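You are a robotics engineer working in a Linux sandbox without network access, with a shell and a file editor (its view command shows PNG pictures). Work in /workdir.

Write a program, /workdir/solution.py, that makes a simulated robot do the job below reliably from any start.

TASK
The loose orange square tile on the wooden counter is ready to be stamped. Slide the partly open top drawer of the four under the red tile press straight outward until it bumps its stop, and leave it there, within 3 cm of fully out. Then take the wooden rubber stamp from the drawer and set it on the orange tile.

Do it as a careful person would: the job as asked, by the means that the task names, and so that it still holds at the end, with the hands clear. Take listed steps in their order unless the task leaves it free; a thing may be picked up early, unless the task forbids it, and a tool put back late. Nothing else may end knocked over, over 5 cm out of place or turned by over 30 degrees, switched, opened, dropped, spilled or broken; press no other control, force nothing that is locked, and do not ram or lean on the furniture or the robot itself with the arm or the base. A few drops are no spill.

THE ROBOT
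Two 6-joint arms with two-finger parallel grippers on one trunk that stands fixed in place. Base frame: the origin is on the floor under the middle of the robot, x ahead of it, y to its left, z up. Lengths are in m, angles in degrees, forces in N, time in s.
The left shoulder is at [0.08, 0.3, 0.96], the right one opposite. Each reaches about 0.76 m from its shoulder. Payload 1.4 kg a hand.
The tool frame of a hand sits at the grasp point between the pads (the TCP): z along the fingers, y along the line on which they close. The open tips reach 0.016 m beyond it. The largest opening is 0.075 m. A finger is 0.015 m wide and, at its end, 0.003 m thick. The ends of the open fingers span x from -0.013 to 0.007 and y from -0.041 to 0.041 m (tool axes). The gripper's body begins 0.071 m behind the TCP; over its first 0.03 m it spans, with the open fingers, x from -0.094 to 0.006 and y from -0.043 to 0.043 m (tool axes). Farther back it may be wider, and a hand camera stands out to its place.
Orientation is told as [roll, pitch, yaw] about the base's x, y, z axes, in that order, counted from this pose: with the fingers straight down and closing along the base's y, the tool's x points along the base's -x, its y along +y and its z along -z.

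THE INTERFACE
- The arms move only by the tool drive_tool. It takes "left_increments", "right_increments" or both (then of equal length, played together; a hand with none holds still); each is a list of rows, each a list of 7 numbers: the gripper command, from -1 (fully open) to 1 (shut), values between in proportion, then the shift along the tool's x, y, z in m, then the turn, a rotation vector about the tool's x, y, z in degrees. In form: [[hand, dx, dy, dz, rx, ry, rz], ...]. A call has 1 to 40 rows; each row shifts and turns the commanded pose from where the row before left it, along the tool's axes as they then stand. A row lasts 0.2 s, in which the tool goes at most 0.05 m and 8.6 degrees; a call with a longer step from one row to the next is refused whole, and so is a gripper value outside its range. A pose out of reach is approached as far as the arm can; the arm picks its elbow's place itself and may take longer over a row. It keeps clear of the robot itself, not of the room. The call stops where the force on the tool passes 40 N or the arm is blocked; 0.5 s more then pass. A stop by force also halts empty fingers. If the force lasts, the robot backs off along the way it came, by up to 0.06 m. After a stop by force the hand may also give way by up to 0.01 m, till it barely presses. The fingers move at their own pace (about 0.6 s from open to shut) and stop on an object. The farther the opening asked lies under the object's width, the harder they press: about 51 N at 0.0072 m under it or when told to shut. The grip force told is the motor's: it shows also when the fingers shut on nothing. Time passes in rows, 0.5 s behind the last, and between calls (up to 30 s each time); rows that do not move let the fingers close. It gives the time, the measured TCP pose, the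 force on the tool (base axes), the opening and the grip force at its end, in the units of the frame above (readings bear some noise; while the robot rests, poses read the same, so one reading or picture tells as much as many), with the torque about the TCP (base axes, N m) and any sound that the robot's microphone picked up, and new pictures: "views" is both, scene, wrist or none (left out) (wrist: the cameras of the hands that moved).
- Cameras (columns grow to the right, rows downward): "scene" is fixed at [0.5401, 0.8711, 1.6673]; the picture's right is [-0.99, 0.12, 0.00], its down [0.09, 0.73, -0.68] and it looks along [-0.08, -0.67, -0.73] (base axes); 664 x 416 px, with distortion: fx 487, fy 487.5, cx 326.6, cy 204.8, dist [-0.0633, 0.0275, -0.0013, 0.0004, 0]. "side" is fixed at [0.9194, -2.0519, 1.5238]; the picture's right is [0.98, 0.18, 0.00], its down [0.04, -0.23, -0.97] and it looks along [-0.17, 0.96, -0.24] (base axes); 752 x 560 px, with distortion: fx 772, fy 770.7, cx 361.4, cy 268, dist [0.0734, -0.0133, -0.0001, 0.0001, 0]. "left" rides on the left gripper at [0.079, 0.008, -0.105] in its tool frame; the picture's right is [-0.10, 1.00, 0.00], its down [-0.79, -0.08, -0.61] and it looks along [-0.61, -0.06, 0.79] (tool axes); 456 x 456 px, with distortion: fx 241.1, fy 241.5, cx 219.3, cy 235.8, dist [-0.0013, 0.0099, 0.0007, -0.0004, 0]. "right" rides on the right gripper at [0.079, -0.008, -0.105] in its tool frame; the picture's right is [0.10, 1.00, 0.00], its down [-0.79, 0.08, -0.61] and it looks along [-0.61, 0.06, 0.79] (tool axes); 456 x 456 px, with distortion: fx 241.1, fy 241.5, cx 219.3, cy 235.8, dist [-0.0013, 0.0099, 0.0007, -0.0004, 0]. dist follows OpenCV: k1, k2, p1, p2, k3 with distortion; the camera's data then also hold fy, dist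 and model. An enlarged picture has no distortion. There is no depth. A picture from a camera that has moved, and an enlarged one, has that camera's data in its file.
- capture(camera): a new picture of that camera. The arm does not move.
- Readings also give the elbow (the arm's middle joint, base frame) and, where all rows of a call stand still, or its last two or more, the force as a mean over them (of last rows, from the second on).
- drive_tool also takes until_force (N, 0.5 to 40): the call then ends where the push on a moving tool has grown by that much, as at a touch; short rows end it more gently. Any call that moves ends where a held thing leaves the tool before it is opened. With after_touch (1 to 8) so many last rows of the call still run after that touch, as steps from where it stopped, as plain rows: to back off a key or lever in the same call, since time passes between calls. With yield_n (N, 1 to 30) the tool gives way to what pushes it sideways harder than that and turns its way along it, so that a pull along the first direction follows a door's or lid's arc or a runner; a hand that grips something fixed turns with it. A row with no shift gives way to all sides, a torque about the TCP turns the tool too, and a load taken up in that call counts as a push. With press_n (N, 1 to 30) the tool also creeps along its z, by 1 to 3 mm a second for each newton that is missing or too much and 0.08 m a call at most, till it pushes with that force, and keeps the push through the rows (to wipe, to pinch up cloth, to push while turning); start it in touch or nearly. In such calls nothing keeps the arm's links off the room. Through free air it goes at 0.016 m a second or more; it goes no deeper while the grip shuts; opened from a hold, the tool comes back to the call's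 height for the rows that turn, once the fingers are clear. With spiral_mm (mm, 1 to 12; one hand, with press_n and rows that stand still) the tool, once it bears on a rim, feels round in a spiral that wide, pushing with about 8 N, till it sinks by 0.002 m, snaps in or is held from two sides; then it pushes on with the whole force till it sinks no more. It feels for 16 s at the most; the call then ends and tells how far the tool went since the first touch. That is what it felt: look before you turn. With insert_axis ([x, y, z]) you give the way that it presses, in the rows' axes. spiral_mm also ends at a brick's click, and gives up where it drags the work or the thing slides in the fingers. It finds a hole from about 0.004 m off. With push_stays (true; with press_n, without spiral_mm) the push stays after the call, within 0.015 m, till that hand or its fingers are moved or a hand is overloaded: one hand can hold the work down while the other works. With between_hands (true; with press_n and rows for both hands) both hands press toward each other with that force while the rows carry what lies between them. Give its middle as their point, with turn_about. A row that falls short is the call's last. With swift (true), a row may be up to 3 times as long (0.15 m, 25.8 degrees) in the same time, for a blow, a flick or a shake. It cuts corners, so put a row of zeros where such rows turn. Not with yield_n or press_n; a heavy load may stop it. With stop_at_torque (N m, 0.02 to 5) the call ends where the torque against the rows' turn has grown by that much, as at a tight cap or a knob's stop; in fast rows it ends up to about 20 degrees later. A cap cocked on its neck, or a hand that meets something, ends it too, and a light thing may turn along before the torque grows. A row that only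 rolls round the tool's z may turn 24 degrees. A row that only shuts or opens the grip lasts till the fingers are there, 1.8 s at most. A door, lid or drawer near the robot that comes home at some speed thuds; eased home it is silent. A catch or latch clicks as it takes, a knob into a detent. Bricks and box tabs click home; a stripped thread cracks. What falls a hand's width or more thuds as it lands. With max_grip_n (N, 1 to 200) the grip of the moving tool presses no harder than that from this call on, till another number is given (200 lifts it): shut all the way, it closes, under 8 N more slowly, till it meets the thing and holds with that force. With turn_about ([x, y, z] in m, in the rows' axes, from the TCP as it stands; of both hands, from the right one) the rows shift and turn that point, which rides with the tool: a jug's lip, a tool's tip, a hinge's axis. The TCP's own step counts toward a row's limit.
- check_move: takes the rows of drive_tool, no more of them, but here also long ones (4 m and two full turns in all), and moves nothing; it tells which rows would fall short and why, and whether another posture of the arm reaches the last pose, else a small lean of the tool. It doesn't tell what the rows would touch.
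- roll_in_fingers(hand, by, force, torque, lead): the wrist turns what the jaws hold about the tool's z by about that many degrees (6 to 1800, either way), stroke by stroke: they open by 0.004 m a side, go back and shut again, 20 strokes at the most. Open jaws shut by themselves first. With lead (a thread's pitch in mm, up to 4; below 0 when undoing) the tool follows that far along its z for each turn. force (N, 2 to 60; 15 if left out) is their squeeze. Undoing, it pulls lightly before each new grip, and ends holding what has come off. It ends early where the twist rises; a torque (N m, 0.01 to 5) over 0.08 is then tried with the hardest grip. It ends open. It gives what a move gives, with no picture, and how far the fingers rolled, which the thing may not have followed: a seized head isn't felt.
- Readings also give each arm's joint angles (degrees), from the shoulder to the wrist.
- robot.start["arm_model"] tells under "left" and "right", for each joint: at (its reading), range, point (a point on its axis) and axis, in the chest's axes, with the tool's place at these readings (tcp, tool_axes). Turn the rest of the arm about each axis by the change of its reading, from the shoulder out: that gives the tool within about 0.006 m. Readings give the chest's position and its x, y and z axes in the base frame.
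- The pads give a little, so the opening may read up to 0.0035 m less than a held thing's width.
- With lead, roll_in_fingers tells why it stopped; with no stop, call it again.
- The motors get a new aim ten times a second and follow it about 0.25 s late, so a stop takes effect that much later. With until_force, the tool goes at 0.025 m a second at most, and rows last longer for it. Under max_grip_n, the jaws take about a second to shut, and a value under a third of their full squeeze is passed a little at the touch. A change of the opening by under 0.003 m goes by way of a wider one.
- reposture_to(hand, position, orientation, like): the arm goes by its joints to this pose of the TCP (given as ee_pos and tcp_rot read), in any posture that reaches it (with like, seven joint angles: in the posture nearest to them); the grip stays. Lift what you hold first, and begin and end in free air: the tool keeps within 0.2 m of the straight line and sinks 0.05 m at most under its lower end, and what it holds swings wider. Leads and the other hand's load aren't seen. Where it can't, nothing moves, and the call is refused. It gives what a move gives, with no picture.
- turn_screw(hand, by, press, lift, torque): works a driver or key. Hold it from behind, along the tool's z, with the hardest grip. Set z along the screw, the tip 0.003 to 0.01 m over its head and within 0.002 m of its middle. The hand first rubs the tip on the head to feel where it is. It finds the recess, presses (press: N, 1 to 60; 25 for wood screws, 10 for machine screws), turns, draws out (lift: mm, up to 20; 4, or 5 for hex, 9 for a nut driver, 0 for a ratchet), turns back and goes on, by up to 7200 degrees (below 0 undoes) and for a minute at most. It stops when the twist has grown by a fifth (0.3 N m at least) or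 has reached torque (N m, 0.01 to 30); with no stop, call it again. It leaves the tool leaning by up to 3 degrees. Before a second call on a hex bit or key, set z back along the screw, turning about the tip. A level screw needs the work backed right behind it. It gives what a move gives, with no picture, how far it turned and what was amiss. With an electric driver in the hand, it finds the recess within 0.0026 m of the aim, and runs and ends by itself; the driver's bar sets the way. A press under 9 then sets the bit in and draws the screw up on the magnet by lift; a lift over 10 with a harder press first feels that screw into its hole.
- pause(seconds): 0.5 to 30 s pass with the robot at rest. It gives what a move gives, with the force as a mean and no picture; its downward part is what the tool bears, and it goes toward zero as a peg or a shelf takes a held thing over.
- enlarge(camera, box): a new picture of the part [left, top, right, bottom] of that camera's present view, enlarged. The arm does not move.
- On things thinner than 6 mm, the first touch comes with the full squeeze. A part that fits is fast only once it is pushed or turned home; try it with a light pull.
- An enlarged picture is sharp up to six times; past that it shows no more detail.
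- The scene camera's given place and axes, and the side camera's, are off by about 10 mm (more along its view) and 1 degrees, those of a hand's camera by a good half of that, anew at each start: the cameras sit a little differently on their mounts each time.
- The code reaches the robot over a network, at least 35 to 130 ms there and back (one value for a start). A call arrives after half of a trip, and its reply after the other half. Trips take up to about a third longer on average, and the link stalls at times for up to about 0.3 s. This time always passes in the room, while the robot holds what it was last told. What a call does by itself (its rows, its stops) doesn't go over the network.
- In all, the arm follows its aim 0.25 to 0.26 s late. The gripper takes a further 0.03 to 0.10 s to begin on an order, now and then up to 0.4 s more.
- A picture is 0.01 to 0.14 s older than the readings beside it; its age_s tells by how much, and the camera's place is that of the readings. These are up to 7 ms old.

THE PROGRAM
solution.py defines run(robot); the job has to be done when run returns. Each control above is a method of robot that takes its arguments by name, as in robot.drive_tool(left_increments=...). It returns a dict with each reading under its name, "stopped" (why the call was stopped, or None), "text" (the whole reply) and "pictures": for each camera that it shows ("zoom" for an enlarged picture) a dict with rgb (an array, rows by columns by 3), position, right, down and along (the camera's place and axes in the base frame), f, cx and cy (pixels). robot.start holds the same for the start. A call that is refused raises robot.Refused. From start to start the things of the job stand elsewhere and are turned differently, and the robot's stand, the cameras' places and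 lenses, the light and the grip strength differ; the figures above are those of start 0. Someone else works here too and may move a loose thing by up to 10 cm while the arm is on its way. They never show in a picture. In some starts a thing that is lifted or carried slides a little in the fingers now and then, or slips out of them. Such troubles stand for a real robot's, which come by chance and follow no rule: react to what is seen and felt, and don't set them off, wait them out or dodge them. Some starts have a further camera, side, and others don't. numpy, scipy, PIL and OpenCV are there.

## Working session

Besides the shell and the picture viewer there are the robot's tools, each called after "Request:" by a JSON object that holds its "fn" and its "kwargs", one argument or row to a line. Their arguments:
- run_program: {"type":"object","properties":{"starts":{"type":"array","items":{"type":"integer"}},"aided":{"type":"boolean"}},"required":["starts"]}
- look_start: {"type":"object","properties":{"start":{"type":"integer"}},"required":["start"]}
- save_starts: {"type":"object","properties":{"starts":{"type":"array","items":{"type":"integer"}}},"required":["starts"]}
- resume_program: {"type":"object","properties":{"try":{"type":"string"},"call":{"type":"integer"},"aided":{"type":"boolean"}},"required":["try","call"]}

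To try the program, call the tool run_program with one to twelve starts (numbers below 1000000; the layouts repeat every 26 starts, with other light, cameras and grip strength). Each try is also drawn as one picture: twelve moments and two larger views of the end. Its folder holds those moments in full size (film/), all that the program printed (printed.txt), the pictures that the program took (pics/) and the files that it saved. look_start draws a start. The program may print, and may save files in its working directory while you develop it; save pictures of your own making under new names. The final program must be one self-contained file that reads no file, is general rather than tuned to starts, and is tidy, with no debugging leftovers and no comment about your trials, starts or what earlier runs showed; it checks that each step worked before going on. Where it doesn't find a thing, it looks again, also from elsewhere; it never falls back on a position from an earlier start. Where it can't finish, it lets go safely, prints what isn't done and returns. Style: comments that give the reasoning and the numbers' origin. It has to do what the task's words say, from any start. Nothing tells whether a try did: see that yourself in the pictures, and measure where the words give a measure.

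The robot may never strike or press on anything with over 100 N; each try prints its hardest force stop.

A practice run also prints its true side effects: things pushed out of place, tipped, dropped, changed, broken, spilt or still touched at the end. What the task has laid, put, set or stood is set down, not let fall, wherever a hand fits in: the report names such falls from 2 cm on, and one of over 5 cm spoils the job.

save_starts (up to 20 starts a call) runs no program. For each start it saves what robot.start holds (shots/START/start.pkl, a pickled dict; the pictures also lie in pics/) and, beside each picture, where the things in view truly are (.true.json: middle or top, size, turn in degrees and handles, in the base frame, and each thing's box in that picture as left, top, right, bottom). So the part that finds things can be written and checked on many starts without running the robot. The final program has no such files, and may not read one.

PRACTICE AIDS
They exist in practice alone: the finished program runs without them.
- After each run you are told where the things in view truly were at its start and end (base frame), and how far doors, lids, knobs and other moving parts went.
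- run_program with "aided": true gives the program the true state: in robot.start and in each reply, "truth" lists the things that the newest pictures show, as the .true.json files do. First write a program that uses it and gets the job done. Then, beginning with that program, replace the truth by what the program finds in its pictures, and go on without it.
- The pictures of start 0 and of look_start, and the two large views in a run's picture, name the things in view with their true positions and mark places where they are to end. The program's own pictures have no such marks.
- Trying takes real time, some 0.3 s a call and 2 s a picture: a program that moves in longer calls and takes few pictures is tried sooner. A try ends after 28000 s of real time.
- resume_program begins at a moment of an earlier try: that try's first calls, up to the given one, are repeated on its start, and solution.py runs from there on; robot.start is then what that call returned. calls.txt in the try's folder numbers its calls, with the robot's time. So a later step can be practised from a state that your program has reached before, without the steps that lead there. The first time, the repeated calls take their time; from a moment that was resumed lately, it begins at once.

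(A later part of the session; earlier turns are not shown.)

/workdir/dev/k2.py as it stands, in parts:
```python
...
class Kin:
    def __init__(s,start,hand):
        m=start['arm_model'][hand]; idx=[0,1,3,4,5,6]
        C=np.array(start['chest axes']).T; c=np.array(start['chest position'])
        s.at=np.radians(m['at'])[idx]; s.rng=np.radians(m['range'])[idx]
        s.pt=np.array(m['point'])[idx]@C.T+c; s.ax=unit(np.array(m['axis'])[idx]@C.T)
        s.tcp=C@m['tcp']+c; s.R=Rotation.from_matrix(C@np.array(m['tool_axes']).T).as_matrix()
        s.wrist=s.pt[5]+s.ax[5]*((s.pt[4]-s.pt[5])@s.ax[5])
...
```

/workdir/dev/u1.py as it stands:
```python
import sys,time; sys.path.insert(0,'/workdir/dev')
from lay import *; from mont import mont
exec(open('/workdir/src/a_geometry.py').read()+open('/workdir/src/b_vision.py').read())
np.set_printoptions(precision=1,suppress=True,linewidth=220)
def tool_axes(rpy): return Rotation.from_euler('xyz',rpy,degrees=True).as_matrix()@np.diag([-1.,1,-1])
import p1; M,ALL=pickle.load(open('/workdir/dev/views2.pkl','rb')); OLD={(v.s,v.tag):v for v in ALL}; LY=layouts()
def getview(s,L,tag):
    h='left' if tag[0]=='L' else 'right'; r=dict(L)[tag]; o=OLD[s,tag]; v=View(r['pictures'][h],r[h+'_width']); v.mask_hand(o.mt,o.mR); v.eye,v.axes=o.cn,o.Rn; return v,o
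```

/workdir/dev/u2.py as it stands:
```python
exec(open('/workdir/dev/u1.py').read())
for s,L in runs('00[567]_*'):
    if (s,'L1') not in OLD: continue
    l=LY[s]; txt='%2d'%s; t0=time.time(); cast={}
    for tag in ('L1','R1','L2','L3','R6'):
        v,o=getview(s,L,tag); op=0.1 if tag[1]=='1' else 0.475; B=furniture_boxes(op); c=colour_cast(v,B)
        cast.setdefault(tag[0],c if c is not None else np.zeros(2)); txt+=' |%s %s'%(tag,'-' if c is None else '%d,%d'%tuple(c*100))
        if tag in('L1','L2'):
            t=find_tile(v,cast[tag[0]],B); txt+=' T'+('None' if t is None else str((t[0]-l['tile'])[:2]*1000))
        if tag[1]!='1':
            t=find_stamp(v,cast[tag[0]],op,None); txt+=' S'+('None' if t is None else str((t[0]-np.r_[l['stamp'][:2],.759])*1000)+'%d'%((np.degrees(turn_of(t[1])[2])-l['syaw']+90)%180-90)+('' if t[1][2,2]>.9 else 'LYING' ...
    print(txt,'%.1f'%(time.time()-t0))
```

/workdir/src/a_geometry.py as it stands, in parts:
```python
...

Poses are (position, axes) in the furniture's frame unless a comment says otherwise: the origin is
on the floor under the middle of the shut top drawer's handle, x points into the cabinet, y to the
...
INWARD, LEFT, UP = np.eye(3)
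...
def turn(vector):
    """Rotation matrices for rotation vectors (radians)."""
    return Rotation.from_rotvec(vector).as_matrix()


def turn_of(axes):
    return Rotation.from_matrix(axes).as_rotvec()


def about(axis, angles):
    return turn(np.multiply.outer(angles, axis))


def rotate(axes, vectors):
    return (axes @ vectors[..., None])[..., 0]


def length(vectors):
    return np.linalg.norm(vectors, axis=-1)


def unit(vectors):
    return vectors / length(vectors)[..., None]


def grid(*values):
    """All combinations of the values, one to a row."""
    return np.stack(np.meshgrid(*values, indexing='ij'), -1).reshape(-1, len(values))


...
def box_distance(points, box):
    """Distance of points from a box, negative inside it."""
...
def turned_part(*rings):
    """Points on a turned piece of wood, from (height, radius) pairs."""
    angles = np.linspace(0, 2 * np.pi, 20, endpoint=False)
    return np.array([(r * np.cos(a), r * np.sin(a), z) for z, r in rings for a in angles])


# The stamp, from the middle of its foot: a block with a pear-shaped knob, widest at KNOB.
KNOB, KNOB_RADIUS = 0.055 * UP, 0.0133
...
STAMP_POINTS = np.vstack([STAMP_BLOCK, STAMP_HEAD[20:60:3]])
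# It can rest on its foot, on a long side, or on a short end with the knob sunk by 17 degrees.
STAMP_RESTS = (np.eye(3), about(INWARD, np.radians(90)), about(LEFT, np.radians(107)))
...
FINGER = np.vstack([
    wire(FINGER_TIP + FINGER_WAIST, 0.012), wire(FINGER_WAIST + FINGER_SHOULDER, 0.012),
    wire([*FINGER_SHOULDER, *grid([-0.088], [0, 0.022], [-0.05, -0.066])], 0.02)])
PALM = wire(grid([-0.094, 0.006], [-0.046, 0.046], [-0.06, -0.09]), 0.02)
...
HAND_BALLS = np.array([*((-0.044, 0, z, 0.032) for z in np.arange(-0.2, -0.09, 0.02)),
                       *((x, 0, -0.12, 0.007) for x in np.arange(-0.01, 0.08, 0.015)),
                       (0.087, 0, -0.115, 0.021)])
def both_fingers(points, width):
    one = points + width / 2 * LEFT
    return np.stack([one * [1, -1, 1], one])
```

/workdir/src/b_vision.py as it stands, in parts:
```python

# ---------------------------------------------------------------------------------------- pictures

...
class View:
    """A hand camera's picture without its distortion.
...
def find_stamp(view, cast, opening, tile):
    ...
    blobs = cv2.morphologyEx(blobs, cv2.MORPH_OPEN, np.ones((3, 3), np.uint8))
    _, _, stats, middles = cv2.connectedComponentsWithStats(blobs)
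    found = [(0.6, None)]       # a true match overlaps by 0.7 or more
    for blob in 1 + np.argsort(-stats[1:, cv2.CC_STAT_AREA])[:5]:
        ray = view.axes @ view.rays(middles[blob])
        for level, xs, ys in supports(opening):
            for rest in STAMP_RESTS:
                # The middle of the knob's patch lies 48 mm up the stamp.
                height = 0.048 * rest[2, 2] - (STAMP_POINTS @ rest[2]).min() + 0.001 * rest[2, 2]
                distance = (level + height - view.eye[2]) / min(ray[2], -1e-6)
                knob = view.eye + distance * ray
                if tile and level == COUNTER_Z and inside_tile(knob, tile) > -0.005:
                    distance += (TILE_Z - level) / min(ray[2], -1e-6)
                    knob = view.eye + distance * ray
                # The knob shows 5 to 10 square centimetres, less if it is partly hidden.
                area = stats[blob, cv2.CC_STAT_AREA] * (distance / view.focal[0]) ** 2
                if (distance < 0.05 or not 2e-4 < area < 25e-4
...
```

View /workdir/dev/v.png

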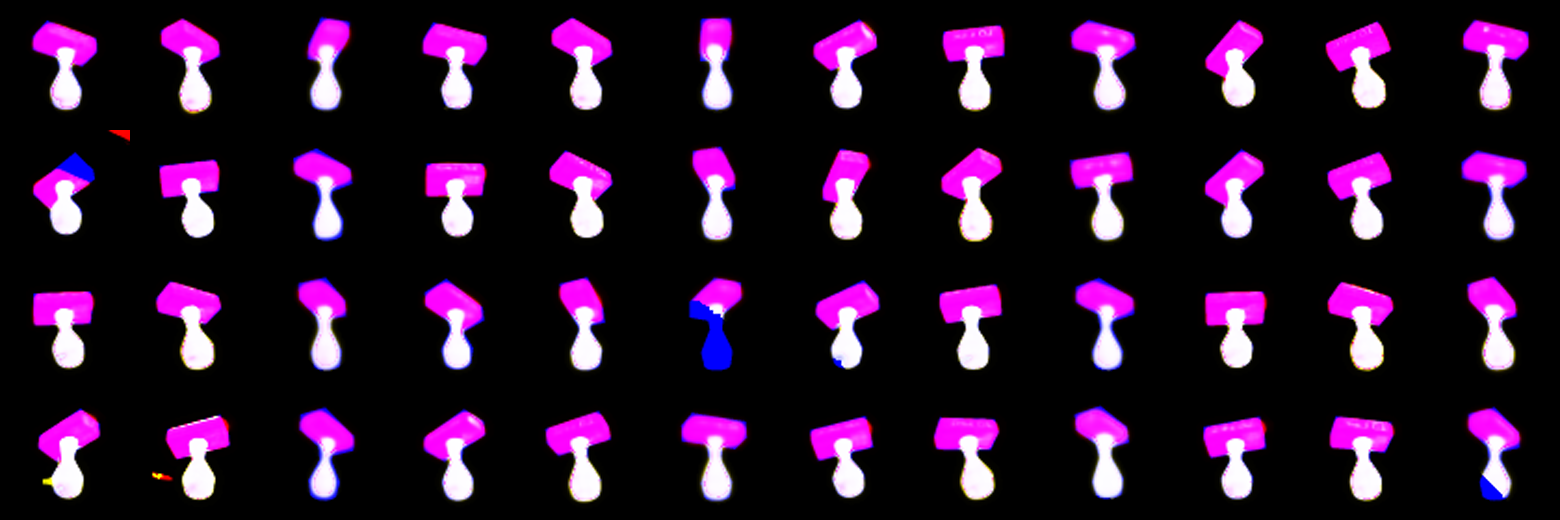

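```bash
cd /workdir; python - <<'E'
s=open('src/a_geometry.py').read()
old=s[s.index("# The stamp, from the middle of its foot"):s.index("# It can rest on its foot")]
new='''# The stamp, from the middle of its foot: a block with a pear-shaped knob, widest at KNOB. The block
# is 0.05 by 0.028; its bevels and the dark rubber make it look a little smaller.
KNOB, KNOB_RADIUS = 0.056 * UP, 0.013
STAMP_BLOCK = grid([-0.024, 0.024], [-0.012, 0.012], [0.003, 0.017])
STAMP_NECK = turned_part((0.017, 0.0075), (0.036, 0.005))
STAMP_HEAD = turned_part((0.036, 0.005), (KNOB[2], KNOB_RADIUS), (0.0675, 0.0105), (0.071, 0))
STAMP_POINTS = np.vstack([grid([-0.025, 0.025], [-0.014, 0.014], [0, 0.017]), STAMP_HEAD[20:60:5]])
'''
open('src/a_geometry.py','w').write(s.replace(old,new))
s=open('src/b_vision.py').read()
s=s.replace(" - (STAMP_POINTS @ rest[2]).min() + 0.001 * rest[2, 2]"," - (STAMP_POINTS @ rest[2]).min()")
open('src/b_vision.py','w').write(s)
E
cat > src/c_arm.py <<'E'

# -------------------------------------------------------------------------------------------- arms

JOINTS = [0, 1, 3, 4, 5, 6]     # the third of the seven readings belongs to no joint
FULL_WIDTH = 0.075
# Friction leaves the joints 0.15, 0.8, 0.4, 0.4, 0.3 and 0.3 degrees behind their command, as
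# measured in free moves. Three quarters of that is commanded ahead, which can't overshoot.
LAG = 0.75 * np.radians([0.15, 0.8, 0.4, 0.4, 0.3, 0.3])
# The usual size of an arm's errors, from many pictures: six joint offsets, a turn of the camera on
# the hand and a shift of the whole arm.
USUAL_ERRORS = np.r_[np.radians([0.7, 0.3, 0.2, 2.2, 1.8, 2.4, 0.4, 0.4, 0.2]), [0.006] * 3]


def angle_about(axis, start, end):
    return np.arctan2(np.cross(start, end) @ axis,
                      (start * end).sum(-1) - (start @ axis) * (end @ axis))


class Chain:
    """An arm's kinematics as the robot tells them, in the base frame, for many poses at once."""

    def __init__(self, start, hand):
        model = start['arm_model'][hand]
        chest, place = np.array(start['chest axes']).T, np.array(start['chest position'])
        self.zero = np.radians(model['at'])[JOINTS]
        self.low, self.high = np.radians(model['range'])[JOINTS].T
        self.points = np.array(model['point'])[JOINTS] @ chest.T + place
        self.axes = unit(np.array(model['axis'])[JOINTS] @ chest.T)
        self.tcp = chest @ model['tcp'] + place
        self.tool = turn(turn_of(chest @ np.array(model['tool_axes']).T))
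        last, along = self.points[5], self.axes[5]
        self.wrist = last + along * ((self.points[4] - last) @ along)

    def forward(self, joints):
        """The tool's position and axes, and where the joints are."""
        axes, shift, places = np.eye(3), np.zeros(joints.shape[:-1] + (3,)), []
        for i, point in enumerate(self.points):
            places.append(axes @ point + shift)
            axes = axes @ about(self.axes[i], joints[..., i] - self.zero[i])
            shift = places[-1] - axes @ point
        return axes @ self.tcp + shift, axes @ self.tool, np.stack(places, -2)

    def inverse(self, position, axes):
        """Joint angles with the elbow up; a pose too far off gets a straight arm.

        The first joint turns the arm's plane toward the wrist, three parallel joints work in that
        plane, and the last two, whose axes meet at the wrist, swing and roll the tool.
        """
        foot, shoulder, elbow, forearm = self.points[:4]
        across = self.axes[1]
        wrist = position + axes @ (self.tool.T @ (self.wrist - self.tcp)) - foot
        first = angle_about(self.axes[0], self.wrist - foot, wrist)
        back = about(self.axes[0], -first)
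        wrist, axes = rotate(back, wrist) + foot, back @ axes
        pitch = angle_about(across, self.wrist - forearm, axes[..., 2])
        reach = wrist - about(across, pitch) @ (self.wrist - forearm) - shoulder
        upper, lower = elbow - shoulder, forearm - elbow
        cosine = length(reach) ** 2 - upper @ upper - lower @ lower
        cosine = np.clip(cosine / (2 * length(upper) * length(lower)), -1, 1)
        bend = np.arccos(cosine) - angle_about(across, upper, lower)
        lift = angle_about(across, upper + about(across, bend) @ lower, reach)
        axes = about(across, -pitch) @ axes
        swing = angle_about(self.axes[4], self.tool[:, 2], axes[..., 2])
        axes = about(self.axes[4], -swing) @ axes
        roll = angle_about(self.axes[5], self.tool[:, 0], axes[..., 0])
        joints = self.zero + np.stack([first, lift, bend, pitch - lift - bend, swing, roll], -1)
        return (joints + np.pi) % (2 * np.pi) - np.pi

    def margin(self, joints):
        """Degrees to the nearest joint limit. An elbow under 20 degrees adds next to no reach."""
        room = np.degrees(np.minimum(joints - self.low, self.high - joints).min(-1))
        return np.minimum(room, np.degrees(joints[..., 2]) - 20)


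class Arm:
    """One arm with its calibration. Until the furniture is found, poses are in the base frame."""

    def __init__(self, robot, hand):
        self.robot, self.hand = robot, hand
        self.chain = Chain(robot.start, hand)
        self.sightings = []                     # (joint readings, true position, true axes)
        self.set_errors(np.zeros(3), np.zeros(12))
        self.cast = None
        self.load = None                        # the stamp's pose in the tool frame while it is held
        self.grip = -1.0
        self.leaning = np.zeros(6)              # the way each joint last moved
        self.read(robot.start)
        picture = robot.start['pictures'][hand]
        self.first_view = View(picture, self.width)
        tool = Rotation.from_euler('xyz', robot.start[f'{hand}_tcp_rot'], degrees=True).as_matrix()
        tool = tool @ np.diag([-1, 1, -1])
        self.mount = np.subtract(picture['position'], robot.start[f'{hand}_ee_pos']) @ tool
        self.mount_axes = turn(turn_of(
            tool.T @ np.c_[picture['right'], picture['down'], picture['along']]))

    def read(self, reply):
        self.joints = np.radians(reply[f'{self.hand}_joint angles'])[JOINTS]
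        self.width = reply[f'{self.hand}_width']

    def set_errors(self, stand, errors):
        """stand is the robot's x, y and yaw before the furniture; errors are as in USUAL_ERRORS."""
        self.errors = errors
        self.offsets, self.twist = errors[:6], turn(errors[6:9])
        self.base_axes, self.base = about(UP, stand[2]), np.r_[stand[:2], 0] + errors[9:]

    def pose(self, joints=None):
        """Where the tool truly is at these readings, or now."""
        joints = self.joints if joints is None else joints
        position, axes, _ = self.chain.forward(joints + self.offsets)
        return position @ self.base_axes.T + self.base, self.base_axes @ axes @ self.twist

    def solve(self, position, axes):
        """The readings at which the tool truly has this pose."""
        return self.chain.inverse((position - self.base) @ self.base_axes,
                                  self.base_axes.T @ axes @ self.twist.T) - self.offsets

    def bearing(self, point):
        """The azimuth (degrees) in which a point lies from the shoulder."""
        x, y, _ = point - self.base - self.base_axes @ self.chain.points[1]
        return np.degrees(np.arctan2(y, x))

    def clearance(self, joints, boxes, width=FULL_WIDTH, load=None):
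        """For each row of joints, the least distance of forearm, hand and load from the boxes."""
        fingers = both_fingers(FINGER, width).reshape(-1, 3)
        points = [fingers, PALM] + ([STAMP_POINTS @ load[1].T + load[0]] if load else [])
        points = np.vstack([*points, HAND_BALLS[:, :3]])
        radii = np.r_[np.zeros(len(points) - len(HAND_BALLS)), HAND_BALLS[:, 3], [0.042] * 5]
        gaps = []
        for part in np.array_split(joints, len(joints) // 500 + 1):
            position, axes = self.pose(part)
            places = self.chain.forward(part + self.offsets)[2] @ self.base_axes.T + self.base
            # The forearm, and the wrist's motor, which stands out beyond its joint.
            wrist = position + axes @ (self.chain.tool.T @ (self.chain.wrist - self.chain.tcp))
            links = np.stack([*np.linspace(places[:, 2], places[:, 3], 4),
                              1.5 * places[:, 4] - 0.5 * wrist], 1)
            body = np.hstack([position[:, None] + points @ axes.transpose(0, 2, 1), links])
            body = body.astype(np.float32)
            gaps.append(np.min([(box_distance(body, box) - radii).min(1) for box in boxes], 0))
        return np.concatenate(gaps)

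    def drive(self, rows, **options):
        """Play rows of (shift, turn in degrees). Returns why they were stopped, or None."""
        rows = [[self.grip, *map(float, row)] for row in rows]
        for first in range(0, len(rows), 40):
            reply = self.robot.drive_tool(**{f'{self.hand}_increments': rows[first:first + 40]},
                                          views='none', **options)
            self.read(reply)
            if reply['stopped']:
                return reply['stopped']
        return None

    def follow(self, path, step=0.035):
        """Move through rows of joints, easing in and out, by at most step a row.

        The increments are counted from where the arm is and not from its last command, so that
        each move takes out the error which the one before has left.
        """
        path = np.vstack([self.joints, np.clip(path, self.chain.low, self.chain.high)])
        changes = np.diff(path, axis=0)
        knots = np.r_[0, np.cumsum(length(changes) + 1e-9)]
        for count in range(2, 400):
            marks = knots[-1] * (1 - np.cos(np.linspace(0, np.pi, count + 1))) / 2
            joints = np.array([np.interp(marks, knots, column) for column in path.T]).T
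            position, axes, _ = self.chain.forward(joints)
            if (length(np.diff(position, axis=0)).max() < step
                    and length(turn_of(axes[1:] @ axes[:-1].transpose(0, 2, 1))).max() < 3 * step):
                break
        # The lead changes sides within 0.15 degrees of a joint's turning back.
        leanings = [self.leaning]
        for change in np.diff(joints, axis=0):
            leanings.append(np.clip(leanings[-1] + np.clip(change / 0.0013, -1, 1), -1, 1))
        position, axes, _ = self.chain.forward(joints + LAG * np.array(leanings))
        inverse = axes[:-1].transpose(0, 2, 1)
        self.leaning = leanings[-1]
        return self.drive(np.c_[rotate(inverse, np.diff(position, axis=0)),
                                np.degrees(turn_of(inverse @ axes[1:]))])

    def straight(self, position, axes, start=None):
        """Rows of joints, a centimetre or so apart, on the straight way to a pose."""
        start = start or self.pose()
        swing = turn_of(axes @ start[1].T)
        count = int(max(length(position - start[0]) / 0.012, length(swing) / 0.06)) + 1
        shares = np.arange(1, count + 1)[:, None] / count
        return self.solve(start[0] + shares * (position - start[0]), turn(shares * swing) @ start[1])

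    def settle(self, position, axes, tolerance, step=0.012):
        """Go straight to a pose nearby and correct until the tool is within tolerance of it."""
        for _ in range(6):
            stopped = self.follow(self.straight(position, axes), step)
            if stopped or length(self.pose()[0] - position) < tolerance:
                return stopped
        return None

    def slide(self, shift, step, **options):
        """Shift the tool in equal rows with no lead, as the calls that work by force expect."""
        count, before = int(length(shift) / step) + 1, self.joints
        stopped = self.drive([[*(shift @ self.pose()[1] / count), 0, 0, 0]] * count, **options)
        self.leaning = np.clip(self.leaning + (self.joints - before) / 0.0013, -1, 1)
        return stopped

    def open_to(self, width):
        """Set the fingers' opening; at 0 they shut with their full force."""
        self.grip = 1 - 2 * width / FULL_WIDTH
        self.drive(np.zeros((3, 6)))

    def picture(self):
        """What the hand's camera shows, with the camera's pose as the calibration expects it."""
        view = View(self.robot.capture(camera=self.hand)['pictures'][self.hand], self.width)
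        position, axes = self.pose()
        view.eye, view.axes = position + axes @ self.mount, axes @ self.mount_axes
        return view


def calibrate(arms, stand):
    """Fit the robot's stand and the arms' errors to the sightings. Returns the stand."""
    def misfit(x):
        misses = [x[3:] / np.tile(USUAL_ERRORS, len(arms))]
        for arm, errors in zip(arms, x[3:].reshape(len(arms), -1)):
            arm.set_errors(x[:3], errors)
            if arm.sightings:
                joints, positions, axes = map(np.array, zip(*arm.sightings))
                position, turned = arm.pose(joints)
                # Sightings agree with such a model to about 2 mm and 0.25 degrees.
                misses += [(position - positions).ravel() / 0.002,
                           turn_of(turned @ axes.transpose(0, 2, 1)).ravel() / 0.0044]
        return np.concatenate(misses)

    x = least_squares(misfit, np.concatenate([stand, *(arm.errors for arm in arms)]),
                      loss='soft_l1', f_scale=2, x_scale=0.01, max_nfev=12).x
    misfit(x)
    # What is left over at the newest sighting is taken out too: the next move starts there.
    for arm in arms:
        if arm.sightings:
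            joints, position, axes = arm.sightings[-1]
            arm.base = arm.base + position - arm.pose(joints)[0]
            arm.twist = arm.twist @ arm.pose(joints)[1].T @ axes
    return x[:3]

E
python dev/u2.py
```

```text
 0 |L1 2,0 T[-1. -2.] |R1 -5,-6 |L2 2,0 T[-3.5 -7. ] S[ 1.3 -3.8 -0. ]0 |L3 1,-2 S[ 1.5 -5.2  0. ]-1 |R6 -1,-2 S[ 4.4  1.1 -0. ]1 2.5
25 |L1 1,-2 T[-5.  2.] |R1 0,-5 |L2 2,-1 T[-2.5 -0.5] S[ 1. -3. -0.]0 |L3 0,-4 S[ 0.7 -2.7 -0. ]0 |R6 1,-3 S[ 3.4 -0.  -0. ]1 2.4
 1 |L1 10,3 T[-4.6  0.9] |R1 0,-2 |L2 11,5 T[ 0.4 -1.6] S[ 1.5 -3.  -0. ]2 |L3 9,2 S[ 2.  -2.7  0. ]1 |R6 2,2 S[ 4.6  1.7 -0. ]83 2.2
10 |L1 3,-1 T[-0.8  0.8] |R1 6,-1 |L2 3,0 T[-3.3 -1.7] S[ 1.8 -3.1 -0. ]0 |L3 1,-3 S[ 1.1 -2.8  0. ]0 |R6 6,0 S[2.3 0.2 0. ]0 2.3
11 |L1 1,-4 T[-2.4 -2.1] |R1 -1,-9 |L2 2,-4 T[-4.9 -7.1] S[ 0.7 -3.3 -0. ]7 |L3 1,-6 S[ 1.8 -3.  -0. ]0 |R6 0,-6 S[ 4.3  1.3 -0. ]-9 1.9
12 |L1 1,-2 T[-4.5  6. ] |R1 1,-4 |L2 1,-1 T[ 0.5 -1.5] S[ 1.7 -2.7 -0. ]0 |L3 0,-4 S[ 1.1 -2.1 -0. ]0 |R6 2,-2 S[ 3.3  0.4 -0. ]-1 2.5
13 |L1 5,0 TNone |R1 6,-3 |L2 5,1 T[-2.4 -2.8] S[ 2.  -3.8 -0. ]-1 |L3 3,-1 S[ 1.9 -4.   0. ]0 |R6 9,1 S[ 3.7 -0.4 -0. ]0 2.1
14 |L1 1,1 T[-1.8 -2. ] |R1 2,-2 |L2 2,3 T[-1.8 -7. ] S[ 1.2 -4.  -0. ]2 |L3 1,0 S[ 1.2 -3.7 -0. ]1 |R6 5,0 S[ 3.2  1.5 -0. ]21 2.2
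15 |L1 -2,-4 T[-5.   0.1] |R1 -4,-10 |L2 -1,-2 T[-7.5 -4.9] S[ 2.  -3.2  0. ]0 |L3 -3,-4 S[ 1.  -2.8  0. ]-1 |R6 -8,-7 S[ 4.3 -0.5 -0. ]-5 2.2
17 |L1 -3,-4 T[-5.2 -0.7] |R1 -2,-6 |L2 -3,-3 T[-0.2 -3.2] S[ 2.5 -4.  -0. ]-3 |L3 -5,-6 S[ 3.  -3.2 -0. ]-1 |R6 0,-4 SNone 2.1
18 |L1 -3,-4 TNone |R1 -3,-7 |L2 -2,-3 T[ 0.6 -1.1] S[ 2.1 -2.9 -0. ]1 |L3 -7,-5 S[-0.3 -4.  -0. ]1 |R6 0,-4 S[ 4.1  1.  -0. ]-10 2.0
19 |L1 7,0 T[-4.4  2.4] |R1 3,-3 |L2 8,2 T[ 0.6 -2.6] S[ 1.9 -2.7 -0. ]0 |L3 6,0 S[ 1.3 -2.5  0. ]0 |R6 5,0 S[3.2 0.4 0. ]-1 1.9
 3 |L1 -1,-3 T[-3.8 -2.8] |R1 0,-5 |L2 0,-1 T[-1.3 -2.8] S[ 2.1 -3.1  0. ]1 |L3 -2,-4 S[ 3.6 -2.6  0. ]0 |R6 0,-2 S[ 4.6  0.3 -0.1]-7 2.1
 4 |L1 3,-3 T[-2.6 -1.4] |R1 -3,-8 |L2 3,-2 T[-2.6 -3.9] S[ 2.6 -4.9 -0. ]2 |L3 2,-5 S[ 1.4 -5.8 -0. ]0 |R6 0,-5 S[ 5.5 -0.3 -0. ]0 1.7
20 |L1 0,-6 TNone |R1 -7,-10 |L2 0,-4 T[-4.8  3.4] S[ 2.  -3.1 -0. ]1 |L3 -2,-6 S[ 0.1 -3.6  0. ]0 |R6 -2,-6 S[ 1.  -0.4 -0. ]-5 1.8
22 |L1 6,0 TNone |R1 2,-4 |L2 6,1 T[-5.  -0.2] S[ 2.1 -3.8 -0. ]0 |L3 5,0 S[ 1.8 -3.7 -0. ]0 |R6 5,0 S[ 4.6 -0.1 -0. ]-4 2.3
23 |L1 4,1 T[-1.9  0.8] |R1 2,-4 |L2 5,3 T[-1.9 -1.7] S[ 2.2 -3.1 -0. ]-1 |L3 3,0 S[ 0.5 -2.6 -0. ]0 |R6 4,0 S[ 3.1  0.6 -0. ]1 2.0
 8 |L1 5,6 T[-1.9 -0.9] |R1 2,0 |L2 5,7 TNone S[ 1.4 -3.3  0. ]-2 |L3 3,4 S[ 0.3 -4.9  0. ]0 |R6 3,2 S[ 2.9  1.2 -0. ]0 2.5
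```

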